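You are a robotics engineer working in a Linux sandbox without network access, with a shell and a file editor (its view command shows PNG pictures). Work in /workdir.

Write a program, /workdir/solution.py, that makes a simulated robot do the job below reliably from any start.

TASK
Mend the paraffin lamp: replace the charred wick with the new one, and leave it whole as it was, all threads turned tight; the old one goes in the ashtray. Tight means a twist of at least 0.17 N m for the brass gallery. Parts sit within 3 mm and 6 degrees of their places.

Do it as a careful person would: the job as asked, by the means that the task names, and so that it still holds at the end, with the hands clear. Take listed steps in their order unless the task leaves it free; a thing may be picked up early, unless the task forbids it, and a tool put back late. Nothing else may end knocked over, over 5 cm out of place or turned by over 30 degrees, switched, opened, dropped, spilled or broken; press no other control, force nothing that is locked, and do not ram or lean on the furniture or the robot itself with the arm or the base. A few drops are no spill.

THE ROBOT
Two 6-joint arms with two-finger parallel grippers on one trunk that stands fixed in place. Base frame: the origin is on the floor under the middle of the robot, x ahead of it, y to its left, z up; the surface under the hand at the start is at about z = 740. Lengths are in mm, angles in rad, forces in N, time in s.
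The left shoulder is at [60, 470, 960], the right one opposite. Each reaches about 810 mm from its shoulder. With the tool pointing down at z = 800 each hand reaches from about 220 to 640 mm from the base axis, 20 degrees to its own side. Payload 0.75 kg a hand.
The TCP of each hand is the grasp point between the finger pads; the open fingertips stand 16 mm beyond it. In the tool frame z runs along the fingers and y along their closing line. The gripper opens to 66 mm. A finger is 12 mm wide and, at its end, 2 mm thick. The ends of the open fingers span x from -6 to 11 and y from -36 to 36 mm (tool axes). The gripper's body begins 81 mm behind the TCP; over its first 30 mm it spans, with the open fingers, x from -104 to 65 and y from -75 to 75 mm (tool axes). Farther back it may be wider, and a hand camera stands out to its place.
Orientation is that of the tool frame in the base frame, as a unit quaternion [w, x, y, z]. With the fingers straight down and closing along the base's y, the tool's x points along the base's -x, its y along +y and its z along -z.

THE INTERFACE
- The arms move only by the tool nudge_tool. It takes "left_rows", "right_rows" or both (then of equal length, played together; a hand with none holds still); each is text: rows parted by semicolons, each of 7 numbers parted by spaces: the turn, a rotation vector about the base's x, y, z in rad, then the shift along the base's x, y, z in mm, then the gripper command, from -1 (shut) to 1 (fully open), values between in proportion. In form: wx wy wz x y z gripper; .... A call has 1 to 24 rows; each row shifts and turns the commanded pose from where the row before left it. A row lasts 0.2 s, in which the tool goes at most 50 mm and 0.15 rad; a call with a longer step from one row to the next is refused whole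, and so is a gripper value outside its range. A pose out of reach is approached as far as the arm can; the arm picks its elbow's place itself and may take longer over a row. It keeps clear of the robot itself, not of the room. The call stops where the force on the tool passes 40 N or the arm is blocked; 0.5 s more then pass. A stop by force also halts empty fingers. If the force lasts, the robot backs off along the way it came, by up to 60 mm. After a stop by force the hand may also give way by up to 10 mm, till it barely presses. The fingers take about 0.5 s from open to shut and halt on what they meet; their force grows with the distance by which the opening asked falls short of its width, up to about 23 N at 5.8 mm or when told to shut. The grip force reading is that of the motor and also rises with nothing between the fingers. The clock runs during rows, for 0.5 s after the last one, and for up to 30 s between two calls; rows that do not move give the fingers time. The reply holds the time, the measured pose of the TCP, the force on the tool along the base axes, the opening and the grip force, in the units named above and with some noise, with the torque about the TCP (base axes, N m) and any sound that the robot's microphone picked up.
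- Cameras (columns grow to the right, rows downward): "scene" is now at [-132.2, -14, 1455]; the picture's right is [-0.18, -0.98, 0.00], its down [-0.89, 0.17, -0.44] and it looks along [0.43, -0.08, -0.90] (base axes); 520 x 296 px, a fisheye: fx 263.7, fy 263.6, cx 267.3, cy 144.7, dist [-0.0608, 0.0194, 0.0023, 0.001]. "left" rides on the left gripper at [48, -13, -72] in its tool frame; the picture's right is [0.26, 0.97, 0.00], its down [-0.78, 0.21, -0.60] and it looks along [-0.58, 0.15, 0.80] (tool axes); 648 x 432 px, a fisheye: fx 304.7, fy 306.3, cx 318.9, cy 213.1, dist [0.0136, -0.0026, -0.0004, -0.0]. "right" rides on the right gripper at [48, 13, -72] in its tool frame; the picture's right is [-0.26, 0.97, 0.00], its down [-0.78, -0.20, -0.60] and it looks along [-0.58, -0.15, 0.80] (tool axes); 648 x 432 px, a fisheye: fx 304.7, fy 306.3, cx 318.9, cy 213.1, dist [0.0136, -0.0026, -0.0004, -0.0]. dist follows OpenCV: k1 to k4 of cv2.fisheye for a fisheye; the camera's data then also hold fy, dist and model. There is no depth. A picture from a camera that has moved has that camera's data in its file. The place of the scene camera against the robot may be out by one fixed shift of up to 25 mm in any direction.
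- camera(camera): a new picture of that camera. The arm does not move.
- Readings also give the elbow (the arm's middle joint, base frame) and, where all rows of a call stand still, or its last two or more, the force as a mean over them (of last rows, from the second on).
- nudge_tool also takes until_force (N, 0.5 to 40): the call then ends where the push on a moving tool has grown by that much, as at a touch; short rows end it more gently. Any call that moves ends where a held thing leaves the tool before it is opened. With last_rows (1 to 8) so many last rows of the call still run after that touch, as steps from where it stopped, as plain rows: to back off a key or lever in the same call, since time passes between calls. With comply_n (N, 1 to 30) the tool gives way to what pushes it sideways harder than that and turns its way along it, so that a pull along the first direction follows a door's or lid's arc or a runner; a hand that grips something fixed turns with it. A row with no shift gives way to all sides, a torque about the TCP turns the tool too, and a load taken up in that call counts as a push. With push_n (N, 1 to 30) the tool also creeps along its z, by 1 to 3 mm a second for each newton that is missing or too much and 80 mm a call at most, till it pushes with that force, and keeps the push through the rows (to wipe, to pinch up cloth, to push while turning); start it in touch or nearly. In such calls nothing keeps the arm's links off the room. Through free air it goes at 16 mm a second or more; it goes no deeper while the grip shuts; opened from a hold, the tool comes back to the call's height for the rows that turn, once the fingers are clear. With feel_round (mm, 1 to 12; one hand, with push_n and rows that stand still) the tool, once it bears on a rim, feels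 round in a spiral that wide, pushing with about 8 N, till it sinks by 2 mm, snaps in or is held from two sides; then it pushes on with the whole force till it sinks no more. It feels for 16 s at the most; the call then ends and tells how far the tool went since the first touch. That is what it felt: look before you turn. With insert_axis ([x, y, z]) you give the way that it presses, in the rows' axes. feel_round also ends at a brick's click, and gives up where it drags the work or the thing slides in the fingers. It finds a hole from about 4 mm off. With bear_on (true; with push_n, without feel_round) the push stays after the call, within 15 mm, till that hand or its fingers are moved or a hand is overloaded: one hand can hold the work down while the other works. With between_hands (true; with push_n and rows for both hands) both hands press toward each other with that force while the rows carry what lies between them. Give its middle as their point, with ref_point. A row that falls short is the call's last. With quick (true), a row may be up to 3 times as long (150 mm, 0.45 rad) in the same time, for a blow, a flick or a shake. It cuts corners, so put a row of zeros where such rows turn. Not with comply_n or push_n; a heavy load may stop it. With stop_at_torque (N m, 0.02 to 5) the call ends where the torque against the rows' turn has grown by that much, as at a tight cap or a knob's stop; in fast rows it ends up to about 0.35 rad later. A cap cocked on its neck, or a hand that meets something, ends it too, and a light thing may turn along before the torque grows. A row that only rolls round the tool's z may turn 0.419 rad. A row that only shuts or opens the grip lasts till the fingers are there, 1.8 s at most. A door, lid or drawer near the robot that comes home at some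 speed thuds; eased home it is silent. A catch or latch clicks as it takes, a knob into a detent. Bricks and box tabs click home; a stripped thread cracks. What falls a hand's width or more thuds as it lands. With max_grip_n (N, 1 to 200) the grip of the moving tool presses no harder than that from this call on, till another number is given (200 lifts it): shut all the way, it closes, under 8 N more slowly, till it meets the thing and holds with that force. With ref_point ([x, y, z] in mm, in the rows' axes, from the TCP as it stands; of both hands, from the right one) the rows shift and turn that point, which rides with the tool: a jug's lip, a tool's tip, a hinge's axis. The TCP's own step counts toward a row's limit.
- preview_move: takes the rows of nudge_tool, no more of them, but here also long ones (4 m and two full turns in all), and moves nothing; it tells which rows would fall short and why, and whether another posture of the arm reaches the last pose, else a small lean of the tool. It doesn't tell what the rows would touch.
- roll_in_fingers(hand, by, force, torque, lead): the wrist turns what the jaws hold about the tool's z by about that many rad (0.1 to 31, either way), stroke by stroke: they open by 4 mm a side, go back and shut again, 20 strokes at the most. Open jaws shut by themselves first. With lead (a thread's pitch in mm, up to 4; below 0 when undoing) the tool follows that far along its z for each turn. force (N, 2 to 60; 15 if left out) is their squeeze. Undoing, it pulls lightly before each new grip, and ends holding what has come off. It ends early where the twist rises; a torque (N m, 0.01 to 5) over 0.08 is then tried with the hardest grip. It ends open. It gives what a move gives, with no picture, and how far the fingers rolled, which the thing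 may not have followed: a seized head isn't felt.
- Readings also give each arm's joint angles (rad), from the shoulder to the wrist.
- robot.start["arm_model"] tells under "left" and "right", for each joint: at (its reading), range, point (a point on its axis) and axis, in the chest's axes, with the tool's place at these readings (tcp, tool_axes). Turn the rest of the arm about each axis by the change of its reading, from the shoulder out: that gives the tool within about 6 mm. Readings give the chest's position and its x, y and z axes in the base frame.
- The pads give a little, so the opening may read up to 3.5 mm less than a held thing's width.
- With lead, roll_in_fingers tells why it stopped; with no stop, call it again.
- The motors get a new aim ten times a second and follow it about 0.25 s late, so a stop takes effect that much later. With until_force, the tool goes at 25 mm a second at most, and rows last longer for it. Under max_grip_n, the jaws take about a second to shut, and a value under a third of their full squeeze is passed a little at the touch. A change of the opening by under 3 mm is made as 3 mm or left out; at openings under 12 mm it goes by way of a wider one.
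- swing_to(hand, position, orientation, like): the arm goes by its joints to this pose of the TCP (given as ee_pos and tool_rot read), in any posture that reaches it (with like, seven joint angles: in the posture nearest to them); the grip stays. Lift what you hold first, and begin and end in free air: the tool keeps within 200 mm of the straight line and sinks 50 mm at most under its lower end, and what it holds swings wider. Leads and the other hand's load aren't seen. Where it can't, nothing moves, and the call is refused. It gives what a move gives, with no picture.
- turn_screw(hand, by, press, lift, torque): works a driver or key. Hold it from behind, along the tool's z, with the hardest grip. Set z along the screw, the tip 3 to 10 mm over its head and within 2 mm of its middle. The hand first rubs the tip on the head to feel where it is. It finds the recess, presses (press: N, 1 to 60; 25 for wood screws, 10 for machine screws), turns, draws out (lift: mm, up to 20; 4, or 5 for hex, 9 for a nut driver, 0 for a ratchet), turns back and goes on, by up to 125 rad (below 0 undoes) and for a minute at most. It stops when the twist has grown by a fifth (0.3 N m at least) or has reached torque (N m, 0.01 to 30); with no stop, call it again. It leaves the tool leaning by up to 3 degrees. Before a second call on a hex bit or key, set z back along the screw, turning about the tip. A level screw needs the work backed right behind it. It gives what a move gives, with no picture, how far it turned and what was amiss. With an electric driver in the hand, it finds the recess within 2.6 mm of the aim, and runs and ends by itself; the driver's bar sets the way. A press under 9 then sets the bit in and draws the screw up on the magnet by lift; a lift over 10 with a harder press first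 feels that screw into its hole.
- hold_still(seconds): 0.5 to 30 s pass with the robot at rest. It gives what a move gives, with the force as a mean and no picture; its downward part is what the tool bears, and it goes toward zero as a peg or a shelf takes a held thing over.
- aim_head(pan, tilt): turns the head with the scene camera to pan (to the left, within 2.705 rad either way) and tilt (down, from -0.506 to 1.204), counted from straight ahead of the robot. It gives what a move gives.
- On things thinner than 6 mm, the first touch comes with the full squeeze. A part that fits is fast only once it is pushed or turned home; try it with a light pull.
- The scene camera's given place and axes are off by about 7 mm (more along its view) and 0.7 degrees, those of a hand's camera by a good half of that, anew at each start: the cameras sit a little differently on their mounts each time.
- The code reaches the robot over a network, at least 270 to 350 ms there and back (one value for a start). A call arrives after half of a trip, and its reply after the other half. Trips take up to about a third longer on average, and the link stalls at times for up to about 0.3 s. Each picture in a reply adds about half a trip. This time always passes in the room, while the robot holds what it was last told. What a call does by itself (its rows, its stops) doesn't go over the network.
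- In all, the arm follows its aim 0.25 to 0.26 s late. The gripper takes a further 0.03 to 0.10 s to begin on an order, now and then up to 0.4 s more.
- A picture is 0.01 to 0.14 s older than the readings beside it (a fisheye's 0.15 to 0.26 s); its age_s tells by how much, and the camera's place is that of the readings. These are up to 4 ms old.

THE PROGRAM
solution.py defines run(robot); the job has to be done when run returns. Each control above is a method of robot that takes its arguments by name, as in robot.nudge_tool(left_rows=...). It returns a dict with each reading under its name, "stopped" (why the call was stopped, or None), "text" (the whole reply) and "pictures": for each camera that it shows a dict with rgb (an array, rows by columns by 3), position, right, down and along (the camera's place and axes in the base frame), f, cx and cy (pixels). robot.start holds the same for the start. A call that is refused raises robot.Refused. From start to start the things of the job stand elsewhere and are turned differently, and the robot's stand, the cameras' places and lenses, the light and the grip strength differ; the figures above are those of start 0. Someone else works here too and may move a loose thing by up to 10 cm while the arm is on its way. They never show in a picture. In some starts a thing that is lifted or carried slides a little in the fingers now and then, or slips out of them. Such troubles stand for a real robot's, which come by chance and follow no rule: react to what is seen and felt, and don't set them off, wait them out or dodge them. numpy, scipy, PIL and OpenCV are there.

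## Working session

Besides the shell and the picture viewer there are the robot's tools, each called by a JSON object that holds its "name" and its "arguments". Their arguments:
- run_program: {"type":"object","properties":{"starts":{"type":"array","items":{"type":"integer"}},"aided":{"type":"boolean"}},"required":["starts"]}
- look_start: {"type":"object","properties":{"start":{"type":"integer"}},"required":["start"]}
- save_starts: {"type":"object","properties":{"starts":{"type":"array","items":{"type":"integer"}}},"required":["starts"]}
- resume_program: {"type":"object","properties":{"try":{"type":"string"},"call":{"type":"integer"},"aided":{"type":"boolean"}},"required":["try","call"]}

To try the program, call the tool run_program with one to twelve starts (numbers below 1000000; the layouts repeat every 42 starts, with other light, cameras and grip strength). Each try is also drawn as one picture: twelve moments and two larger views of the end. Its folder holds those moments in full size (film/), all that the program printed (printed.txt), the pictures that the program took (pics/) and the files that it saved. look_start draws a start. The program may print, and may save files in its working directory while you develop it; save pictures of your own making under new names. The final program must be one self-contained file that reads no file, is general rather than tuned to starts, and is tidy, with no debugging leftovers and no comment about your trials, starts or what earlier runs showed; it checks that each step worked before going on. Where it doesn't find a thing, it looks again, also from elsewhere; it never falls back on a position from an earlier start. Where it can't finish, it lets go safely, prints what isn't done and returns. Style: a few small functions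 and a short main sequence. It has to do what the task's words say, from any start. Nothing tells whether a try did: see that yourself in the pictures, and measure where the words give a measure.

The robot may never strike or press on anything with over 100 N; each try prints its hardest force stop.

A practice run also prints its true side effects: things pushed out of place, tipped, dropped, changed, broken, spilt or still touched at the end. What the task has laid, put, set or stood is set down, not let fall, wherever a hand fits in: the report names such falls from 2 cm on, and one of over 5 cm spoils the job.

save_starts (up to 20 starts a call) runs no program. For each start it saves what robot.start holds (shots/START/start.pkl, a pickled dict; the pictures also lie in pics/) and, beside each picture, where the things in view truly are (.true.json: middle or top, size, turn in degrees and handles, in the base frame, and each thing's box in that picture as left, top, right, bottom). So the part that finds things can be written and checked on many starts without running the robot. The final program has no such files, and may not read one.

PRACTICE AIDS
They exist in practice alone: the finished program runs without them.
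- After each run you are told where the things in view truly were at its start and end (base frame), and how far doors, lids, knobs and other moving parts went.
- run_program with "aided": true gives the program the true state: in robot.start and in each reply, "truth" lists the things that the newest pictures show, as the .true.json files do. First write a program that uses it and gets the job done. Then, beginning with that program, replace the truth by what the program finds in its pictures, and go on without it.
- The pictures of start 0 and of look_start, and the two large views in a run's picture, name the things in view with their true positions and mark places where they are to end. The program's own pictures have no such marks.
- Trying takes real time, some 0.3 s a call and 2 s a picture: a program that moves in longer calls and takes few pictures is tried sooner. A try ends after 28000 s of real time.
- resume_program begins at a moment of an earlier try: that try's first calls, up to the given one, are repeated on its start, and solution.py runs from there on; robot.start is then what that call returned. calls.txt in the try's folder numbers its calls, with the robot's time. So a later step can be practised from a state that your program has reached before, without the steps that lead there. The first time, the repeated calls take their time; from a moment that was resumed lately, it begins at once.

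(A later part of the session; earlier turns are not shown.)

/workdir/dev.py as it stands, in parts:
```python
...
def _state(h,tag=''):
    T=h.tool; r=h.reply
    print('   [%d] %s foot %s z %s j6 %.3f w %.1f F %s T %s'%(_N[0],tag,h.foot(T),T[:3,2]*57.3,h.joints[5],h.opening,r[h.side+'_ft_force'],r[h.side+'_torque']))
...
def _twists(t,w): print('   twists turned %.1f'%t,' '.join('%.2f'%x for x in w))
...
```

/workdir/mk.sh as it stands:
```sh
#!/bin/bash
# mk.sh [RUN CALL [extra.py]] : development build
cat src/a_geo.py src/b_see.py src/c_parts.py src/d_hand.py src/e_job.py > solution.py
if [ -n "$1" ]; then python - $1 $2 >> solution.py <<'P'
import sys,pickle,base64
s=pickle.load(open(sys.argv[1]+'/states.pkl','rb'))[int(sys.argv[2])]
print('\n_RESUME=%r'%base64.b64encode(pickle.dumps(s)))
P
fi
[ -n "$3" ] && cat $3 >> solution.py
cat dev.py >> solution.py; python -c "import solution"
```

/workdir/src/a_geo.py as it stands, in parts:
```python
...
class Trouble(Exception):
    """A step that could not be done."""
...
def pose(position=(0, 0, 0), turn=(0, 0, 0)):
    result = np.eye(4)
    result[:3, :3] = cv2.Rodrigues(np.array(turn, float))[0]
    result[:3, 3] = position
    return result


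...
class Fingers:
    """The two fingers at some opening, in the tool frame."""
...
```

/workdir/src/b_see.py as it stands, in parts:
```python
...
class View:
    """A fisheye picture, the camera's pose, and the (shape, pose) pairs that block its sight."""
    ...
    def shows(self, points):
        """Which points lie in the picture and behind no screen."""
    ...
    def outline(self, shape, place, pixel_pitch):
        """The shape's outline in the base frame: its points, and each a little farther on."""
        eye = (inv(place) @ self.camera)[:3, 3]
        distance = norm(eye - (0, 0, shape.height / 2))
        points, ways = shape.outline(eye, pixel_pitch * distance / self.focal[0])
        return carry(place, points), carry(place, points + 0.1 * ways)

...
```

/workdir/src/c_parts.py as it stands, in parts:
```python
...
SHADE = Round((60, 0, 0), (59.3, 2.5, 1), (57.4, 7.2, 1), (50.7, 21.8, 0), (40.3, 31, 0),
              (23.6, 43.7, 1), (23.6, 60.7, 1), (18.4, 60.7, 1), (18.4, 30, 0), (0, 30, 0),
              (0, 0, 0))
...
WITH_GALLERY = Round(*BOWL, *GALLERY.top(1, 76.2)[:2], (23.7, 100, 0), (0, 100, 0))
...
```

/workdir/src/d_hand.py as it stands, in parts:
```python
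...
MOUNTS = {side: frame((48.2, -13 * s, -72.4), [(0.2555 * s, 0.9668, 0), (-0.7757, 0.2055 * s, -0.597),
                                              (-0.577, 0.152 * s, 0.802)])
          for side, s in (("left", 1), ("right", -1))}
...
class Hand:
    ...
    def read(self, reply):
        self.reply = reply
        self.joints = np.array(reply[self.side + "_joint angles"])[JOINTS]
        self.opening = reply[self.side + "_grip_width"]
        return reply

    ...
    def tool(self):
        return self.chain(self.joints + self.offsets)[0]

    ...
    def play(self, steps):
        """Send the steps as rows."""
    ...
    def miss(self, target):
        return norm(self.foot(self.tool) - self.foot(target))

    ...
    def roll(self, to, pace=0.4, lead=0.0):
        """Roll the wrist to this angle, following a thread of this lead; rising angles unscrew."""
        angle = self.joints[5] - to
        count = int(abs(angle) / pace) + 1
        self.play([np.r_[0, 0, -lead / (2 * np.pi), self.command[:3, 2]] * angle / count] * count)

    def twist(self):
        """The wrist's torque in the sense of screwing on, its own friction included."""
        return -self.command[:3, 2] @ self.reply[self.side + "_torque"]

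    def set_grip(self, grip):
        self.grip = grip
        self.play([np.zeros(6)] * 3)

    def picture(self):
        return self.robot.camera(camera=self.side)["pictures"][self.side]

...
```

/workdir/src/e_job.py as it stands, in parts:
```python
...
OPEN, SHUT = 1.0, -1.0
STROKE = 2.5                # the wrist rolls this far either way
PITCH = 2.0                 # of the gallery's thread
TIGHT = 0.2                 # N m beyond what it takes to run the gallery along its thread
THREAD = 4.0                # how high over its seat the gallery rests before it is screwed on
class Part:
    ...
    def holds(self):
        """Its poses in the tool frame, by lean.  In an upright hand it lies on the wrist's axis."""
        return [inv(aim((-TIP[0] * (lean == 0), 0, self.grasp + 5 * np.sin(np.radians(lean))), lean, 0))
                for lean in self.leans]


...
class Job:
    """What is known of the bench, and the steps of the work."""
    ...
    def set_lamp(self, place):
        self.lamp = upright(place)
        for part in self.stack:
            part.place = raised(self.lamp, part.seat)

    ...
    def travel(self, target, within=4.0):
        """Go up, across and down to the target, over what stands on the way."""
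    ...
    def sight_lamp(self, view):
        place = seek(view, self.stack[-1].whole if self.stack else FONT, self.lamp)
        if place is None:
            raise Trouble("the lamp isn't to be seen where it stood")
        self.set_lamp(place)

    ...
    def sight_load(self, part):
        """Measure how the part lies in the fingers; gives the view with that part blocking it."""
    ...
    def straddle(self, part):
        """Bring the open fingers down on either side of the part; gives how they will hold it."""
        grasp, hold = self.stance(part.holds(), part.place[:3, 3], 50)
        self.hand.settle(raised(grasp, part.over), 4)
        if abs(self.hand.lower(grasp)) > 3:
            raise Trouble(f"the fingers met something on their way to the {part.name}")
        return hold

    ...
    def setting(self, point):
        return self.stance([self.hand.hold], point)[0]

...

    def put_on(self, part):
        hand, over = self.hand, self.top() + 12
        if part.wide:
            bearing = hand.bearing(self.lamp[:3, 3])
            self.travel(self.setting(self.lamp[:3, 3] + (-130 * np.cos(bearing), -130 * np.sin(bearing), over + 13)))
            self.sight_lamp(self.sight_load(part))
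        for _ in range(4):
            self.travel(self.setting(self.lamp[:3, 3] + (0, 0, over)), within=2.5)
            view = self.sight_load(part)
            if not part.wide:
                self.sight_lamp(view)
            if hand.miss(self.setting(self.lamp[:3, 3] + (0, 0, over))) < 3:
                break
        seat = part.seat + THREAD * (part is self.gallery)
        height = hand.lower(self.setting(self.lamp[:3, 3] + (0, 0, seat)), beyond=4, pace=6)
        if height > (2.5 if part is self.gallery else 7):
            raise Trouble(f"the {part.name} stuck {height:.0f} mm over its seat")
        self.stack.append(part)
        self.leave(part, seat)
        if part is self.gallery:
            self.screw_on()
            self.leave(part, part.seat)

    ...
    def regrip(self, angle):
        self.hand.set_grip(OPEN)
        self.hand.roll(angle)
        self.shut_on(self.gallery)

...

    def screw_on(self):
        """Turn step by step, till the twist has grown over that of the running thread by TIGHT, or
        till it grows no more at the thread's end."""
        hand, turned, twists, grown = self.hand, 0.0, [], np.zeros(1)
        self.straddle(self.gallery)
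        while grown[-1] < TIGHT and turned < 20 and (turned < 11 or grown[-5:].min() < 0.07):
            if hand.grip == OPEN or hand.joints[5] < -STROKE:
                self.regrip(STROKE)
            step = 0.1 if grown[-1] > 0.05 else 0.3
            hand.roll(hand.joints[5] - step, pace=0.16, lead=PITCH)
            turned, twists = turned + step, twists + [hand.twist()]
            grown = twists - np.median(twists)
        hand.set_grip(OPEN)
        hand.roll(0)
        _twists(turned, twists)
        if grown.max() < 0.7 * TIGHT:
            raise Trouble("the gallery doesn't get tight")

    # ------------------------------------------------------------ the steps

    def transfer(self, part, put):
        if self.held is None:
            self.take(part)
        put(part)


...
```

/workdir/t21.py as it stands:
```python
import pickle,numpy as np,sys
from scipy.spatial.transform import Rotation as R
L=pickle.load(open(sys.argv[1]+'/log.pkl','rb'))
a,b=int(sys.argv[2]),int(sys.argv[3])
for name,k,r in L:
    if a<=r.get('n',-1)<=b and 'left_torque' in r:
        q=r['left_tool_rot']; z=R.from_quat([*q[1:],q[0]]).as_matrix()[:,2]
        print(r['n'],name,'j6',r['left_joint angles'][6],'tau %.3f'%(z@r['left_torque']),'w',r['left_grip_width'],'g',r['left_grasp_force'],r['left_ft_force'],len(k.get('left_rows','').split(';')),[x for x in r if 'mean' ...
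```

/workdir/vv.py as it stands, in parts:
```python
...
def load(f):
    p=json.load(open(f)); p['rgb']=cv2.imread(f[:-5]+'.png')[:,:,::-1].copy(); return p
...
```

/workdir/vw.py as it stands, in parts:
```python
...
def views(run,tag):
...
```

```bash
cd /workdir && grep "truth brass" runs/020_start0/printed.txt | awk '{print $1,$8,$9,$10,$11,$12,$13}' | tr '\n' ';' | cut -c1-2500; echo; grep "truth brass" runs/019_start0/printed.txt | awk '{print $1,$8,$9,$10,$11,$12,$13}' | tr '\n' ';'; echo;  grep "truth brass" runs/016_start0/printed.txt | awk '{print $1,$8,$9,$10,$11,$12,$13}' | tr '\n' ';'; python t21.py runs/020_start0 324 338; python t21.py runs/016_start0 76 96
```

```text
[244] yaw 58.0 tilt 0 foot 778.0;[245] yaw 45.0 tilt 2 foot 873.0;[246] yaw 45.0 tilt 0 foot 880.0;[247] yaw 45.0 tilt 1 foot 880.0;[248] yaw 45.0 tilt 0 foot 882.0;[249] yaw 45.0 tilt 1 foot 878.0;[251] yaw 45.0 tilt 1 foot 881.0;[252] yaw 45.0 tilt 0 foot 882.0;[254] yaw 45.0 tilt 1 foot 879.0;[255] yaw 45.0 tilt 1 foot 875.0;[256] yaw 45.0 tilt 0 foot 869.0;[257] yaw 45.0 tilt 0 foot 863.0;[258] yaw 45.0 tilt 0 foot 856.0;[259] yaw 45.0 tilt 0 foot 851.0;[260] yaw 45.0 tilt 0 foot 845.0;[261] yaw 45.0 tilt 1 foot 839.0;[262] yaw 45.0 tilt 0 foot 832.0;[263] yaw 45.0 tilt 0 foot 829.0;[281] yaw 46.0 tilt 0 foot 829.0;[282] yaw 29.0 tilt 0 foot 829.0;[283] yaw 12.0 tilt 0 foot 829.0;[284] yaw -6.0 tilt 0 foot 829.0;[285] yaw -22.0 tilt 0 foot 829.0;[286] yaw -28.0 tilt 0 foot 829.0;[287] yaw -45.0 tilt 0 foot 828.0;[288] yaw -51.0 tilt 0 foot 828.0;[289] yaw -57.0 tilt 0 foot 828.0;[290] yaw -74.0 tilt 0 foot 828.0;[291] yaw -80.0 tilt 0 foot 828.0;[292] yaw -97.0 tilt 0 foot 828.0;[293] yaw -114.0 tilt 0 foot 828.0;[294] yaw -131.0 tilt 0 foot 828.0;[295] yaw -149.0 tilt 0 foot 828.0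;[296] yaw -166.0 tilt 0 foot 828.0;[297] yaw 177.0 tilt 0 foot 828.0;[298] yaw 160.0 tilt 0 foot 828.0;[299] yaw 142.0 tilt 0 foot 828.0;[300] yaw 125.0 tilt 0 foot 827.0;[301] yaw 108.0 tilt 0 foot 827.0;[305] yaw 92.0 tilt 0 foot 827.0;[306] yaw 74.0 tilt 0 foot 827.0;[307] yaw 57.0 tilt 0 foot 827.0;[308] yaw 40.0 tilt 0 foot 827.0;[309] yaw 23.0 tilt 0 foot 827.0;[310] yaw 6.0 tilt 0 foot 827.0;[311] yaw -12.0 tilt 0 foot 827.0;[312] yaw -29.0 tilt 0 foot 827.0;[313] yaw -46.0 tilt 0 foot 826.0;[314] yaw -63.0 tilt 0 foot 826.0;[315] yaw -81.0 tilt 0 foot 826.0;[316] yaw -98.0 tilt 0 foot 826.0;[317] yaw -115.0 tilt 0 foot 826.0;[318] yaw -132.0 tilt 0 foot 826.0;[319] yaw -149.0 tilt 0 foot 826.0;[320] yaw -167.0 tilt 0 foot 826.0;[321] yaw 176.0 tilt 0 foot 826.0;[324] yaw 177.0 tilt 0 foot 826.0;[325] yaw 161.0 tilt 0 foot 826.0;[326] yaw 144.0 tilt 0 foot 826.0;[327] yaw 127.0 tilt 0 foot 825.0;[328] yaw 110.0 tilt 0 foot 825.0;[329] yaw 104.0 tilt 0 foot 825.0;[330] yaw 87.0 tilt 0 foot 825.0;[331] yaw 82.0 tilt 0 foot 825.0;[332] yaw 76.0 tilt 0 foot 825.0;[333] yaw 70.0 tilt 0 foot 825.0;[334] yaw 65.0 tilt 0 foot 825.0;[335] yaw 61.0 tilt 0 foot 825.0;

[216] yaw 58.0 tilt 0 foot 749.0;[242] yaw 58.0 tilt 0 foot 749.0;[243] yaw 58.0 tilt 0 foot 778.0;[244] yaw 45.0 tilt 1 foot 873.0;[245] yaw 45.0 tilt 1 foot 878.0;[246] yaw 45.0 tilt 1 foot 878.0;[247] yaw 45.0 tilt 0 foot 884.0;[248] yaw 45.0 tilt 0 foot 884.0;[250] yaw 45.0 tilt 0 foot 880.0;[252] yaw 45.0 tilt 1 foot 878.0;[253] yaw 45.0 tilt 1 foot 873.0;[254] yaw 45.0 tilt 1 foot 867.0;[255] yaw 45.0 tilt 0 foot 861.0;[256] yaw 45.0 tilt 0 foot 855.0;[257] yaw 45.0 tilt 0 foot 848.0;[258] yaw 45.0 tilt 0 foot 843.0;[259] yaw 45.0 tilt 1 foot 837.0;[260] yaw 45.0 tilt 1 foot 832.0;[261] yaw 45.0 tilt 0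 foot 829.0;[266] yaw 51.0 tilt 0 foot 829.0;[268] yaw -17.0 tilt 0 foot 829.0;[269] yaw -89.0 tilt 0 foot 828.0;[270] yaw -160.0 tilt 0 foot 828.0;[271] yaw 128.0 tilt 0 foot 828.0;[272] yaw 127.0 tilt 0 foot 828.0;[275] yaw 128.0 tilt 0 foot 827.0;[276] yaw 58.0 tilt 0 foot 827.0;[277] yaw -14.0 tilt 0 foot 827.0;[278] yaw -85.0 tilt 0 foot 826.0;[279] yaw -157.0 tilt 0 foot 826.0;[284] yaw -174.0 tilt 0 foot 826.0;[285] yaw 169.0 tilt 0 foot 826.0;[286] yaw 152.0 tilt 0 foot 826.0;[287] yaw 135.0 tilt 0 foot 825.0;[288] yaw 118.0 tilt 0 foot 825.0;[289] yaw 100.0 tilt 0 foot 825.0;[290] yaw 83.0 tilt 0 foot 825.0;[291] yaw 66.0 tilt 0 foot 825.0;[292] yaw 50.0 tilt 0 foot 825.0;[293] yaw 45.0 tilt 0 foot 825.0;
[1] yaw -90.0 tilt 0 foot 825.0;[81] yaw -71.0 tilt 0 foot 825.0;[82] yaw 53.0 tilt 0 foot 826.0;[83] yaw 54.0 tilt 0 foot 826.0;[86] yaw -22.0 tilt 0 foot 827.0;[90] yaw -98.0 tilt 0 foot 829.0;[94] yaw 44.0 tilt 1 foot 829.0;[95] yaw 44.0 tilt 0 foot 834.0;[96] yaw 44.0 tilt 1 foot 894.0;[97] yaw 58.0 tilt 1 foot 783.0;[98] yaw 58.0 tilt 1 foot 772.0;[100] yaw 58.0 tilt 1 foot 766.0;[101] yaw 58.0 tilt 1 foot 759.0;[102] yaw 58.0 tilt 1 foot 752.0;[103] yaw 58.0 tilt 0 foot 749.0;[104] yaw 58.0 tilt 0 foot 749.0;[107] yaw 58.0 tilt 0 foot 749.0;[170] yaw 58.0 tilt 0 foot 749.0;324 nudge_tool j6 2.489 tau -0.011 w 51.2 g 22.7 [0.5, 0.3, -0.5] 3 ['left_mean force', 'right_mean force']
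325 nudge_tool j6 2.203 tau -0.157 w 51.0 g 22.9 [0.4, 0.1, 0.4] 2 []
326 nudge_tool j6 1.902 tau -0.120 w 51.0 g 22.4 [-0.7, 0.5, -0.1] 2 []
327 nudge_tool j6 1.602 tau -0.108 w 51.0 g 23.1 [-3.6, 3.8, -0.9] 2 []
328 nudge_tool j6 1.307 tau -0.222 w 51.0 g 23.4 [1.2, -0.4, -0.4] 2 []
329 nudge_tool j6 1.203 tau -0.155 w 51.0 g 22.6 [-1.5, 0.6, -0.5] 1 []
330 nudge_tool j6 0.902 tau -0.220 w 51.0 g 22.6 [4.0, -3.8, 1.5] 2 []
331 nudge_tool j6 0.808 tau -0.253 w 51.0 g 22.9 [2.6, -1.1, 0.6] 1 []
332 nudge_tool j6 0.707 tau -0.238 w 51.0 g 22.0 [-4.9, 5.2, 0.4] 1 []
333 nudge_tool j6 0.611 tau -0.260 w 51.0 g 22.4 [-1.6, 1.6, 0.3] 1 []
334 nudge_tool j6 0.506 tau -0.305 w 51.0 g 22.4 [-0.6, 1.0, -0.6] 1 []
335 nudge_tool j6 0.41 tau -0.350 w 50.7 g 21.6 [-2.4, 1.7, 0.4] 1 []
336 nudge_tool j6 0.401 tau -0.165 w 65.5 g 0.1 [-3.2, 2.9, -0.7] 3 ['left_mean force', 'right_mean force']
337 nudge_tool j6 -0.003 tau -0.088 w 65.5 g 0.0 [-5.3, 5.0, -0.8] 2 []
338 nudge_tool j6 -0.005 tau -0.131 w 65.5 g 0.0 [-2.2, 1.7, -1.2] 3 ['left_mean force', 'right_mean force']
76 nudge_tool j6 -0.007 tau -0.066 w 66.1 g 0.0 [0.7, -1.1, 3.8] 1 []
77 nudge_tool j6 -0.007 tau -0.105 w 66.1 g 0.1 [0.0, -0.7, 2.8] 1 []
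78 nudge_tool j6 -0.009 tau 0.035 w 66.1 g 0.1 [1.8, -0.5, 3.6] 1 []
79 nudge_tool j6 -0.009 tau 0.022 w 66.1 g 0.0 [-1.6, 2.5, -0.8] 1 []
80 nudge_tool j6 -0.009 tau -0.023 w 51.5 g 22.6 [-1.7, 1.8, -0.9] 3 ['left_mean force', 'right_mean force']
81 nudge_tool j6 0.33 tau 0.272 w 51.5 g 22.9 [-2.9, 3.5, -1.0] 6 []
82 nudge_tool j6 2.501 tau 0.098 w 51.5 g 23.2 [1.2, 0.3, -0.4] 8 []
83 nudge_tool j6 2.506 tau 0.086 w 66.1 g 0.0 [1.3, -1.4, 0.0] 3 ['left_mean force', 'right_mean force']
84 nudge_tool j6 -2.478 tau -0.157 w 66.1 g 0.0 [-1.3, 0.9, -1.4] 13 []
85 nudge_tool j6 -2.484 tau -0.187 w 49.8 g 23.3 [1.7, -1.4, 0.6] 3 ['left_mean force', 'right_mean force']
86 nudge_tool j6 2.475 tau 0.142 w 49.8 g 22.9 [2.4, -2.7, 0.5] 17 []
87 nudge_tool j6 2.478 tau 0.123 w 65.8 g 0.1 [4.7, -4.3, 0.7] 3 ['left_mean force', 'right_mean force']
88 nudge_tool j6 -2.473 tau -0.131 w 65.8 g 0.1 [-7.5, 6.9, -0.4] 13 []
89 nudge_tool j6 -2.484 tau -0.035 w 51.5 g 23.0 [-5.7, 6.6, -0.3] 3 ['left_mean force', 'right_mean force']
90 nudge_tool j6 2.485 tau 0.195 w 51.5 g 22.8 [6.3, -5.5, 3.2] 17 []
91 nudge_tool j6 2.491 tau 0.125 w 66.1 g 0.1 [5.4, -6.6, 0.6] 3 ['left_mean force', 'right_mean force']
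92 nudge_tool j6 -2.485 tau -0.120 w 66.1 g 0.0 [-1.6, 2.1, 0.3] 13 []
93 nudge_tool j6 -2.489 tau -0.063 w 49.8 g 22.8 [-6.2, 4.4, 0.0] 3 ['left_mean force', 'right_mean force']
94 nudge_tool j6 -0.023 tau 0.134 w 49.8 g 23.1 [-6.4, 6.2, 0.4] 9 []
95 nudge_tool j6 -0.017 tau 0.063 w 49.8 g 23.3 [2.8, -2.1, -8.0] 5 []
96 nudge_tool j6 -0.014 tau 0.145 w 49.8 g 23.0 [5.3, -4.6, -1.4] 10 []
```

```bash
cd /workdir && cat > t22.py <<'E'
import sys,pickle,numpy as np
src=''.join(open('src/'+f).read() for f in ('a_geo.py','b_see.py','c_parts.py','d_hand.py','e_job.py')); exec(src)
np.set_printoptions(precision=2,suppress=True,linewidth=200)
V=pickle.load(open('runs/020_start0/views.pkl','rb'))[-1]
pic=dict(V['pic']); pic['rgb']=np.zeros((432,648,3))
class R: start=pickle.load(open('shots/0/start.pkl','rb'))
j=Job(R); sh=j.covers[3]; j.stack.pop(); j.hand.hold=sh.holds()[0]
for off in [(0,150),(0,200),(-40,170),(-60,200),(40,200),(-100,200),(60,160)]:
  for H in (150,234):
    row=[]
    for L in [(420,130),(520,230),(370,30),(470,80),(370,230)]:
        j.set_lamp(pose((*L,749)))
        try: tool=j.setting(j.lamp[:3,3]+(*off,H))
        except Trouble: row.append(-1); continue
        v=View(pic,tool@MOUNTS['left'],[(Fingers(46),tool),(SHADE,tool@j.hand.hold)])
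        P,_=v.outline(WITH_GALLERY,j.lamp,3); row.append(v.shows(P).mean())
    print(off,H,np.array(row))
E
python t22.py
```

```text
(0, 150) 150 [0.74 0.64 0.44 0.71 0.65]
(0, 150) 234 [0.47 0.38 0.38 0.44 0.51]
(0, 200) 150 [0.95 0.55 0.59 1.   0.66]
(0, 200) 234 [0.72 0.43 0.76 0.74 0.49]
(-40, 170) 150 [0.46 0.86 0.14 0.36 0.83]
(-40, 170) 234 [0.59 0.62 0.17 0.53 0.66]
(-60, 200) 150 [0.43 1.   0.14 0.38 0.99]
(-60, 200) 234 [0.75 0.79 0.16 0.63 0.82]
(40, 200) 150 [0.66 0.25 1.   0.8  0.31]
(40, 200) 234 [0.51 0.02 0.75 0.65 0.07]
(-100, 200) 150 [0.2  0.75 0.28 0.17 0.62]
(-100, 200) 234 [0.3  0.87 0.02 0.23 0.82]
(60, 160) 150 [0.56 0.2  0.77 0.66 0.29]
(60, 160) 234 [0.33 0.   0.59 0.37 0.03]
```

```bash
cd /workdir && python - <<'E'
s=open('src/e_job.py').read()
a=s.index('    def put_on(self, part):'); b=s.index('        seat = part.seat + THREAD')
s=s[:a]+'''    def peek(self, part):
        """See from the side that the lamp's top is still where it was last measured."""
        top, hold = self.stack[-1].place @ pose((0, 0, -self.stack[-1].seat)), self.hand.hold
        over = self.setting(self.lamp[:3, 3] + (0, 0, self.top() + 25))
        self.travel(over @ hold @ pose((-100, 185, 0)) @ inv(hold), within=15)
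        self.sight_lamp(self.sight_load(part))
        if norm((self.lamp - top)[:3, 3]) < 6:
            self.set_lamp(top)

    def put_on(self, part):
        hand, over = self.hand, self.top() + 12
        if part.wide:
            self.peek(part)
        for _ in range(4):
            self.travel(self.setting(self.lamp[:3, 3] + (0, 0, over)), within=2.5)
            view = self.sight_load(part)
            if not part.wide:
                self.sight_lamp(view)
            if hand.miss(self.setting(self.lamp[:3, 3] + (0, 0, over))) < 3:
                break
'''+s[b:]
a=s.index('    def screw_on(self):'); b=s.index('    # ------------------------------------------------------------ the steps')
s=s[:a]+'''    def screw_on(self):
        """Turn step by step, till the twist has grown by TIGHT over that of the running thread, or
        till it grows no more at the thread's end."""
        hand, twists, turned, grown, strained = self.hand, [], 0.0, 0.0, 0
        self.straddle(self.gallery)
        while grown < TIGHT and strained < 4 and turned < 20:
            if hand.grip == OPEN or hand.joints[5] < 0.3 - STROKE:
                self.regrip(STROKE)
            step = 0.6 if turned < 10 else 0.3 if grown < 0.05 else 0.1
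            hand.roll(hand.joints[5] - step, pace=0.21, lead=PITCH)
            twists.append(hand.twist())
            turned, grown = turned + step, twists[-1] - np.median(twists)
            strained += turned > 11 and grown > TIGHT / 2
        hand.set_grip(OPEN)
        hand.roll(0)
        _twists(turned, twists)
        if max(twists[-4:]) - np.median(twists) < 0.7 * TIGHT:
            raise Trouble("the gallery doesn't get tight")

'''+s[b:]
open('src/e_job.py','w').write(s)
E
./mk.sh runs/020_start0 376
```

```text
(no output)
```

{"name": "resume_program", "arguments": {"try": "020_start0", "call": 376, "aided": true}}

```text
start 0: the program ran to its end; ended at 638 s after 30 calls; force stops 0; side effects: pl shade is still touched; picture: runs/021_start0/film.png
truly, at the start (base frame, mm): wick middle [300.0, 82.0, 769.0], turned 95.0 degrees; glass chimney middle [420.0, 130.0, 903.0], turned -90.0 degrees; opal shade middle [420.0, 130.0, 915.0], turned -90.0 degrees; brass gallery middle [420.0, 130.0, 843.0], turned -90.0 degrees; dish top [330.0, -130.0, 753.0], turned -90.0 degrees; ashtray middle [330.0, -130.0, 758.0], turned -90.0 degrees; lamp font middle [420.0, 130.0, 795.0], turned -90.0 degrees; lamp board middle [400.0, 130.0, 756.0], turned -90.0 degrees
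truly, at the end (base frame, mm): burner cone middle [420.0, 131.0, 854.0], turned -92.0 degrees; glass chimney middle [420.0, 129.0, 903.0], turned -91.0 degrees; opal shade middle [420.0, 129.0, 953.0], turned -90.0 degrees; brass gallery middle [420.0, 130.0, 843.0], turned 61.0 degrees; charred wick middle [324.0, -119.0, 773.0], turned -112.0 degrees; dish top [330.0, -131.0, 753.0], turned -90.0 degrees; lamp font middle [420.0, 130.0, 795.0], turned -90.0 degrees; lamp board middle [400.0, 130.0, 756.0], turned -90.0 degrees; lamp leaflet middle [702.0, 14.0, 873.0], turned -95.0 degrees; ashtray middle [330.0, -131.0, 758.0], turned -90.0 degrees
.2, 0.02, -0.09]
   [395] fit SHADE at [413.3 129.5 970.2] d=[-0.1  0.   0. ] tilt 0.1 sup 0.73/0.00 n 603 (0.6s)
   [395] sight_load foot [413.3 129.5 970.2] z [ 11.1 -10.9 -55.1] j6 -0.005 w 46.2 F [9.2, -9.0, 3.3] T [0.2, 0.02, -0.09]
      hold [18.1  0.1 60.2] [-15.7  -0.2 -55.1]
      [396] truth opal shade [419.0, 130.0, 991.0] yaw -90.0 tilt 0 foot 961.0
      [396] lower [-0.7  0.8 76. ] -2.9 [9.5, -9.8, 2.4]
      [397] truth opal shade [420.0, 129.0, 986.0] yaw -90.0 tilt 0 foot 956.0
      [397] lower [-0.3  0.4 70.3] -2.6 [7.7, -7.0, 1.7]
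      [398] truth opal shade [420.0, 129.0, 982.0] yaw -90.0 tilt 0 foot 952.0
      [398] lower [-0.5  0.6 66.7] -0.2 [6.3, -5.7, 2.0]
      [399] truth opal shade [420.0, 129.0, 978.0] yaw -90.0 tilt 0 foot 948.0
      [399] lower [-0.4  0.5 62. ] 1.1 [4.6, -4.9, 1.6]
      [400] truth opal shade [419.0, 130.0, 970.0] yaw -90.0 tilt 0 foot 940.0
      [400] lower [-1.1  0.5 54.4] -0.5 [5.4, -5.5, 2.8]
      [401] truth opal shade [420.0, 129.0, 967.0] yaw -90.0 tilt 1 foot 936.0
      [401] lower [-0.1 -0.4 51.2] 2.3 [5.2, -4.3, 3.1]
      [402] truth opal shade [419.0, 129.0, 960.0] yaw -90.0 tilt 1 foot 929.0
      [402] lower [-0.9  0.3 44.4] 1.5 [5.6, -3.8, 1.7]
      [403] truth opal shade [420.0, 130.0, 957.0] yaw -90.0 tilt 1 foot 925.0
      [403] lower [ 0.7  0.1 41.8] 4.9 [3.1, -2.1, 2.9]
      [404] truth opal shade [421.0, 129.0, 954.0] yaw -90.0 tilt 1 foot 922.0
      [404] lower [ 0.9  0.1 38.2] 7.4 [0.8, -0.4, 3.7]
      [405] truth opal shade [420.0, 129.0, 954.0] yaw -90.0 tilt 1 foot 922.0
      [406] truth opal shade [420.0, 129.0, 953.0] yaw -90.0 tilt 1 foot 922.0
   [406] lower -> 38.2 foot [413.4 128.5 923.3] z [ 12.  -11.7 -54.8] j6 0.002 w 46.2 F [-0.4, 0.3, -1.4] T [-0.02, 0.09, -0.04]
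Traceback (most recent call last):
  File "solution.py", line 1060, in run
    try: _run(r)
         ~~~~^^^
  File "solution.py", line 958, in run
    job.transfer(part, job.put_on)
    ~~~~~~~~~~~~^^^^^^^^^^^^^^^^^^
  File "solution.py", line 1041, in g
    try: f(j,*a)
         ~^^^^^^
  File "solution.py", line 947, in transfer
    put(part)
    ~~~^^^^^^
  File "solution.py", line 1049, in g
    r=f(s,*a,**k); h=getattr(s,'hand',s); _state(h,name+(' -> %.1f'%r if isinstance(r,float) else ''))
  File "solution.py", line 877, in put_on
    raise Trouble(f"the {part.name} stuck {height:.0f} mm over its seat")
<run_path>.Trouble: the shade stuck 38 mm over its seat
CRASH
real time 37 cpu 3 sim 638
```

```bash
cd /workdir; grep -v truth runs/021_start0/printed.txt | cut -c1-200 | sed -n 10,34p; cat > t23.py <<'E'
import pickle,numpy as np,sys
L=pickle.load(open(sys.argv[1]+'/log.pkl','rb'))
a,b=int(sys.argv[2]),int(sys.argv[3])
for name,k,r in L:
    if a<=r.get('n',-1)<=b and 'left_torque' in r:
        rows=[np.array(x.split(),float) for x in k.get('left_rows','0 0 0 0 0 0 0').split(';')]
        print(r['n'],r['left_joint angles'],r['left_ee_pos'],r['left_ft_force'],r['left_torque'],np.round(sum(rows)[:6]*[1000,1000,1000,1,1,1],1).tolist())
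E
python t23.py runs/021_start0 390 406
```

```text
   [388] lower -> -0.4 foot [325.3 455.  796.5] z [ 15.6  -0.8 -55.1] j6 -0.003 w 66.1 F [1.7, -2.2, -0.6] T [0.05, 0.02, 0.02]
   [389] shut_on foot [325.7 455.1 796.6] z [ 15.7  -0.6 -55.1] j6 0.009 w 46.2 F [2.6, 0.7, -0.9] T [-0.21, -0.06, 0.02]
   [391] travel foot [470.5 332.6 978.9] z [  9.7 -10.6 -55.5] j6 -0.532 w 46.2 F [0.8, -0.8, -2.4] T [0.05, -0.15, 0.06]
   [392] fit SHADE at [468.5 334.8 979.4] d=[-2.1  2.2  0.5] tilt 1.6 sup 0.73/0.00 n 603 (0.7s)
   [392] sight_load foot [468.5 334.8 979.4] z [  9.7 -10.6 -55.5] j6 -0.532 w 46.2 F [0.8, -0.8, -2.4] T [0.05, -0.15, 0.06]
      hold [18.1  0.1 60.2] [-15.6  -0.2 -55.1]
   [392] fit WITH_GALLERY at [413.3 128.6 747.2] d=[ 1.  -2.1 -3.6] tilt 0.3 sup 0.66/0.62 n 228 (0.4s)
   [394] travel foot [413.3 129.4 970.2] z [ 11.1 -10.9 -55.1] j6 -0.005 w 46.2 F [9.2, -9.0, 3.3] T [0.2, 0.02, -0.09]
   [395] fit SHADE at [413.3 129.5 970.2] d=[-0.1  0.   0. ] tilt 0.1 sup 0.73/0.00 n 603 (0.6s)
   [395] sight_load foot [413.3 129.5 970.2] z [ 11.1 -10.9 -55.1] j6 -0.005 w 46.2 F [9.2, -9.0, 3.3] T [0.2, 0.02, -0.09]
      hold [18.1  0.1 60.2] [-15.7  -0.2 -55.1]
      [396] lower [-0.7  0.8 76. ] -2.9 [9.5, -9.8, 2.4]
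      [397] lower [-0.3  0.4 70.3] -2.6 [7.7, -7.0, 1.7]
      [398] lower [-0.5  0.6 66.7] -0.2 [6.3, -5.7, 2.0]
      [399] lower [-0.4  0.5 62. ] 1.1 [4.6, -4.9, 1.6]
      [400] lower [-1.1  0.5 54.4] -0.5 [5.4, -5.5, 2.8]
      [401] lower [-0.1 -0.4 51.2] 2.3 [5.2, -4.3, 3.1]
      [402] lower [-0.9  0.3 44.4] 1.5 [5.6, -3.8, 1.7]
      [403] lower [ 0.7  0.1 41.8] 4.9 [3.1, -2.1, 2.9]
      [404] lower [ 0.9  0.1 38.2] 7.4 [0.8, -0.4, 3.7]
   [406] lower -> 38.2 foot [413.4 128.5 923.3] z [ 12.  -11.7 -54.8] j6 0.002 w 46.2 F [-0.4, 0.3, -1.4] T [-0.02, 0.09, -0.04]
Traceback (most recent call last):
  File "solution.py", line 1060, in run
    try: _run(r)
         ~~~~^^^
390 [0.093, -0.127, 0.0, 2.58, -0.082, 0.377, -0.016] [332.6, 450.8, 843.8] [2.0, 0.4, -3.4] [0.03, -0.13, -0.12] [8.5, -1.2, 6.2, 0.2, 2.0, 30.2]
391 [0.29, 0.112, 0.0, 1.513, 0.07, 1.265, -0.532] [479.9, 331.2, 1042.1] [0.8, -0.8, -2.4] [0.05, -0.15, 0.06] [45.2, 33.1, -628.3, 144.1, -119.5, 205.3]
393 [0.798, 0.288, 0.0, 1.311, -0.084, 1.232, -0.005] [422.8, 120.9, 1033.4] [3.1, -1.7, -1.8] [0.0, 0.05, -0.15] [-43.6, -46.7, -10.2, -60.6, -210.9, -6.0]
394 [0.798, 0.278, 0.0, 1.318, -0.068, 1.23, -0.005] [419.2, 119.7, 1035.2] [9.2, -9.0, 3.3] [0.2, 0.02, -0.09] [-16.0, 8.7, 0.4, -3.8, -0.8, 3.4]
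396 [0.798, 0.278, 0.0, 1.347, -0.068, 1.204, -0.005] [418.6, 120.2, 1026.3] [9.5, -9.8, 2.4] [0.17, 0.0, -0.09] [2.1, 2.5, -1.4, -0.6, 0.4, -7.4]
397 [0.798, 0.278, 0.0, 1.367, -0.068, 1.18, -0.003] [418.6, 120.0, 1020.8] [7.7, -7.0, 1.7] [0.15, 0.05, -0.09] [1.2, 1.7, -1.6, 0.4, -0.7, -8.3]
398 [0.798, 0.278, 0.0, 1.379, -0.068, 1.168, -0.003] [418.5, 119.8, 1017.1] [6.3, -5.7, 2.0] [0.13, 0.09, -0.12] [-1.1, -0.6, -1.4, 0.0, -0.2, -5.9]
399 [0.798, 0.278, 0.0, 1.395, -0.068, 1.15, -0.003] [418.4, 119.9, 1012.8] [4.6, -4.9, 1.6] [0.11, 0.08, -0.12] [-1.7, -1.2, -1.5, 0.1, -0.4, -5.9]
400 [0.799, 0.278, 0.0, 1.421, -0.068, 1.122, -0.002] [417.6, 120.4, 1005.0] [5.4, -5.5, 2.8] [0.19, 0.07, -0.04] [-1.6, -1.0, -1.4, 0.1, -0.3, -5.9]
401 [0.799, 0.278, 0.0, 1.433, -0.068, 1.103, -0.002] [417.9, 119.7, 1001.6] [5.2, -4.3, 3.1] [0.15, 0.04, -0.04] [-0.6, -3.6, -1.9, 0.6, -0.2, -5.8]
402 [0.799, 0.278, 0.0, 1.456, -0.068, 1.08, -0.002] [417.4, 120.1, 994.9] [5.6, -3.8, 1.7] [0.16, 0.06, -0.06] [1.1, -0.3, -1.5, -0.0, 0.2, -6.0]
403 [0.799, 0.278, 0.0, 1.466, -0.072, 1.063, -0.002] [418.1, 120.1, 991.7] [3.1, -2.1, 2.9] [0.06, 0.15, -0.13] [-1.0, -2.2, -1.7, 0.3, -0.2, -5.8]
404 [0.799, 0.279, 0.0, 1.477, -0.073, 1.049, 0.002] [418.2, 119.7, 988.9] [0.8, -0.4, 3.7] [0.19, 0.04, -0.06] [-2.1, 3.9, -0.4, -0.8, -0.4, -6.1]
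405 [0.799, 0.279, 0.0, 1.478, -0.073, 1.049, 0.002] [418.0, 119.7, 988.6] [0.9, -0.4, 2.9] [0.04, -0.12, -0.05] [0.0, 0.0, 0.0, 0.0, 0.0, 1.5]
406 [0.799, 0.279, 0.0, 1.478, -0.068, 1.047, 0.002] [417.4, 119.1, 988.4] [-0.4, 0.3, -1.4] [-0.02, 0.09, -0.04] [-10.5, -10.2, 0.0, 0.9, -1.0, 6.4]
```

```bash
cd /workdir && cat > x2.py <<'E'
def _instead(j):
    h=j.hand; sh=j.covers[3]
    try: j.put_on(sh); print('went on'); return
    except Trouble as e: print(e)
    h.picture()
    for k in range(5):
        h.play([(0,0,-3,0,0,0)]); _state(h,'push')
    h.picture()
E
python - <<'E'
import pickle
print(sorted(pickle.load(open('/workdir/runs/021_start0/states.pkl','rb'))))
E
./mk.sh runs/021_start0 390 x2.py
```

```text
[377, 390]
```

{"name": "resume_program", "arguments": {"try": "021_start0", "call": 390, "aided": true}}

```text
start 0: the program ran to its end; ended at 657 s after 32 calls; force stops 0; side effects: none; picture: runs/022_start0/film.png
truly, at the start (base frame, mm): wick middle [300.0, 82.0, 769.0], turned 95.0 degrees; glass chimney middle [420.0, 130.0, 903.0], turned -90.0 degrees; opal shade middle [420.0, 130.0, 915.0], turned -90.0 degrees; brass gallery middle [420.0, 130.0, 843.0], turned -90.0 degrees; dish top [330.0, -130.0, 753.0], turned -90.0 degrees; ashtray middle [330.0, -130.0, 758.0], turned -90.0 degrees; lamp font middle [420.0, 130.0, 795.0], turned -90.0 degrees; lamp board middle [400.0, 130.0, 756.0], turned -90.0 degrees
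truly, at the end (base frame, mm): burner cone middle [420.0, 131.0, 854.0], turned -92.0 degrees; glass chimney middle [420.0, 129.0, 903.0], turned -91.0 degrees; opal shade middle [420.0, 129.0, 915.0], turned -90.0 degrees; brass gallery middle [420.0, 130.0, 843.0], turned 61.0 degrees; charred wick middle [324.0, -119.0, 773.0], turned -112.0 degrees; dish top [330.0, -131.0, 753.0], turned -90.0 degrees; lamp font middle [420.0, 130.0, 795.0], turned -90.0 degrees; lamp board middle [400.0, 130.0, 756.0], turned -90.0 degrees; lamp leaflet middle [702.0, 14.0, 873.0], turned -95.0 degrees; ashtray middle [330.0, -131.0, 758.0], turned -90.0 degrees
64.8] 3.8 [3.5, -3.6, 3.4]
      [402] truth opal shade [419.0, 129.0, 975.0] yaw -90.0 tilt 0 foot 944.0
      [402] lower [-0.8  0.4 59.2] 4.2 [2.6, -3.8, 2.7]
      [403] truth opal shade [420.0, 130.0, 969.0] yaw -90.0 tilt 1 foot 938.0
      [403] lower [-0.3  1.2 53.3] 4.3 [2.1, -2.7, 2.7]
      [404] truth opal shade [420.0, 128.0, 965.0] yaw -90.0 tilt 1 foot 934.0
      [404] lower [-0.5 -0.6 49.6] 6.6 [2.5, -2.7, 2.2]
      [405] truth opal shade [420.0, 129.0, 958.0] yaw -90.0 tilt 1 foot 926.0
      [405] lower [ 0.5 -0.2 42.8] 5.8 [2.6, -1.7, 3.2]
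      [406] truth opal shade [420.0, 130.0, 954.0] yaw -90.0 tilt 1 foot 923.0
      [406] lower [ 0.4  0.5 38.7] 7.7 [1.9, -0.5, 3.5]
      [407] truth opal shade [420.0, 129.0, 948.0] yaw -90.0 tilt 1 foot 916.0
      [407] lower [ 0.3 -0.1 32. ] 7.1 [0.4, -0.8, 3.0]
      [408] truth opal shade [420.0, 129.0, 941.0] yaw -90.0 tilt 1 foot 910.0
      [408] lower [-0.2  0.4 26.4] 7.4 [0.2, -0.9, 2.6]
      [409] truth opal shade [419.0, 130.0, 936.0] yaw -90.0 tilt 1 foot 904.0
      [409] lower [-0.2  1.1 20.6] 7.6 [0.6, -0.6, 3.5]
      [410] truth opal shade [420.0, 129.0, 930.0] yaw -90.0 tilt 1 foot 899.0
      [410] lower [ 0.1  0.1 15. ] 8.1 [1.6, -0.8, 2.9]
      [411] truth opal shade [420.0, 129.0, 924.0] yaw -90.0 tilt 1 foot 892.0
      [411] lower [ 0.4 -0.2  9. ] 8.0 [0.9, -0.2, 3.4]
      [412] truth opal shade [420.0, 129.0, 919.0] yaw -90.0 tilt 1 foot 887.0
      [412] lower [-0.2  0.4  3.7] 8.0 [0.9, -0.6, 3.0]
      [413] truth opal shade [419.0, 130.0, 916.0] yaw -90.0 tilt 1 foot 884.0
      [413] lower [-0.6  0.8  1.1] 7.7 [2.0, -1.9, 2.4]
      [414] truth opal shade [419.0, 129.0, 915.0] yaw -90.0 tilt 1 foot 883.0
      [414] lower [-0.2  0.3 -0.5] 7.9 [2.2, -2.1, 5.6]
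      [415] lower [-0.3  0.5 -1. ] 9.1 [-2.8, 3.1, 4.8]
      [416] truth opal shade [420.0, 129.0, 915.0] yaw -90.0 tilt 1 foot 884.0
      [416] lower [ 0.6 -0.4 -0.7] 11.2 [-1.0, -0.1, 7.3]
      [417] truth opal shade [420.0, 129.0, 915.0] yaw -90.0 tilt 0 foot 885.0
      [417] lower [ 0.7 -1.1 -0.6] 13.2 [-1.6, 1.9, 8.8]
   [419] lower -> -0.6 foot [413.9 128.3 884.7] z [ 12.4 -12.1 -54.6] j6 -0.007 w 46.2 F [-4.6, 5.6, 1.2] T [-0.03, -0.11, -0.06]
   [422] fit SHADE at [413.4 129.3 884.4] d=[ 0.2 -0.2 -0.9] tilt 0.1 sup 0.73/0.00 n 512 (0.4s)
   [422] put_on foot [415.2 126.2 964.5] z [ 11.9 -11.8 -54.8] j6 -0.010 w 66.1 F [3.5, -2.9, -0.2] T [0.0, -0.01, -0.02]
went on
EXIT
real time 52 cpu 3 sim 657
```

```bash
cd /workdir && cat > t24.py <<'E'
import re,sys,numpy as np
for run in sys.argv[1:]:
    seq=[]
    for l in open(run+'/printed.txt'):
        m=re.match(r'\s+\[(\d+)\] lower \[(.*?)\] (\S+) \[(.*?)\]',l)
        if m: seq.append((int(m[1]),float(m[2].split()[2]),float(m[3]),eval(m[4])[2]))
        elif 'lower ->' in l:
            out=[]
            for a,b in zip(seq,seq[1:]):
                sunk=a[1]-b[1]; drop=b[2]-a[2]+sunk; out.append('%.1f/%.1f'%(sunk,drop))
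            print(seq[0][0],'b0 %.1f'%seq[0][2],' '.join(out),'end %.1f'%seq[-1][1],'F',' '.join('%.0f'%s[3] for s in seq)); seq=[]
E
python t24.py runs/016_start0 runs/020_start0 runs/021_start0 runs/022_start0
```

```text
19 b0 2.1 8.3/8.1 7.1/7.9 8.2/8.0 3.3/3.8 2.6/1.8 end 0.5 F 3 5 4 4 4 5
32 b0 -1.7 8.6/8.0 5.4/6.4 3.5/3.2 0.6/1.8 end 1.2 F 4 3 5 7 11
46 b0 -1.1 6.3/8.1 4.4/7.9 8.3/8.1 9.2/8.0 3.2/3.7 1.9/1.9 2.0/1.8 end -0.8 F 2 4 4 4 4 3 5 4
60 b0 -0.5 7.9/8.1 6.7/7.5 3.4/3.5 0.7/1.8 end 1.8 F 3 4 4 4 8
73 b0 -0.4 8.3/7.9 8.3/8.0 7.4/7.8 2.3/3.4 3.1/2.0 end 0.2 F 3 3 3 4 3 4
100 b0 -1.6 7.8/8.0 7.0/6.9 2.5/2.9 0.7/1.7 end 1.4 F 4 4 3 3 10
113 b0 -1.3 2.9/8.0 8.3/8.0 7.0/7.9 8.6/7.6 2.5/2.5 1.4/1.8 end 0.2 F 1 4 4 5 4 4 5
127 b0 1.2 8.2/8.0 6.0/6.9 3.4/3.3 1.0/1.7 0.0/1.9 0.0/1.8 end 1.0 F 2 4 4 4 7 8 10
145 b0 2.4 10.1/7.9 5.6/8.0 8.4/8.0 3.7/4.1 3.1/1.8 end -0.0 F 4 2 5 4 4 3
161 b0 0.0 8.3/8.0 7.3/8.0 7.6/8.0 7.9/8.0 4.7/3.3 -0.1/1.8 0.5/1.8 -0.2/1.8 -0.1/1.8 end 0.7 F 3 4 3 4 4 4 6 6 8 11
179 b0 -0.4 10.5/8.0 8.1/7.9 5.4/7.1 4.3/3.7 1.6/1.8 end 0.4 F 5 4 3 4 3 4
190 b0 0.1 6.2/6.0 6.5/6.0 5.6/6.0 5.9/6.0 4.5/4.1 1.9/1.8 1.6/1.7 end -1.2 F 4 3 3 4 4 4 4 8
206 b0 1.2 10.0/8.1 6.8/7.9 8.5/8.0 6.5/5.8 0.8/1.8 1.9/1.8 end 0.3 F 4 3 4 4 2 2 4
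220 b0 -0.4 3.8/6.1 3.6/6.0 6.2/5.9 6.1/6.1 4.6/5.9 0.5/3.6 end 5.5 F 2 2 5 3 4 6 9
254 b0 3.7 3.6/6.0 6.9/6.0 6.5/5.9 5.4/6.1 6.0/6.0 6.8/5.9 4.9/6.1 6.8/5.9 3.5/2.3 0.0/1.8 end 0.3 F 2 3 2 3 2 3 2 3 4 2 8
271 b0 6.5 5.4/8.0 9.0/8.0 7.2/8.0 6.2/6.7 4.0/3.0 1.5/1.8 end -0.5 F 3 4 4 4 4 3 4
344 b0 2.7 8.9/8.1 7.0/8.0 7.8/7.9 7.0/6.1 2.2/2.1 1.5/1.7 end -0.4 F 4 4 3 3 4 3 4
362 b0 2.6 5.8/6.0 6.0/6.1 7.0/5.9 4.3/6.0 4.0/3.7 2.4/1.9 1.4/1.7 0.0/1.9 0.2/1.8 end -1.8 F 2 3 4 2 4 3 4 6 6 12
381 b0 3.3 9.6/8.1 7.7/7.9 7.9/6.5 1.6/1.7 1.5/1.8 end -0.3 F 4 5 5 4 4 3
382 b0 3.4 9.1/8.0 8.6/8.0 6.3/6.4 3.1/2.6 1.6/1.8 end -0.4 F 5 5 5 4 5 6
396 b0 -2.9 5.7/6.0 3.6/6.0 4.7/6.0 7.6/6.0 3.2/6.0 6.8/6.0 2.6/6.0 3.6/6.1 end 38.2 F 2 2 2 2 3 3 2 3 4
398 b0 0.4 5.5/6.0 3.5/6.0 5.6/6.0 5.6/6.0 5.9/6.0 3.7/6.0 6.8/6.0 4.1/6.0 6.7/6.1 5.6/5.9 5.8/6.0 5.6/6.1 6.0/5.9 5.3/5.3 2.6/2.3 1.6/1.8 0.5/1.7 -0.3/1.8 -0.1/1.9 end -0.6 F 3 3 2 3 3 3 2 3 4 3 3 4 3 3 3 2 6 5 7 9
```

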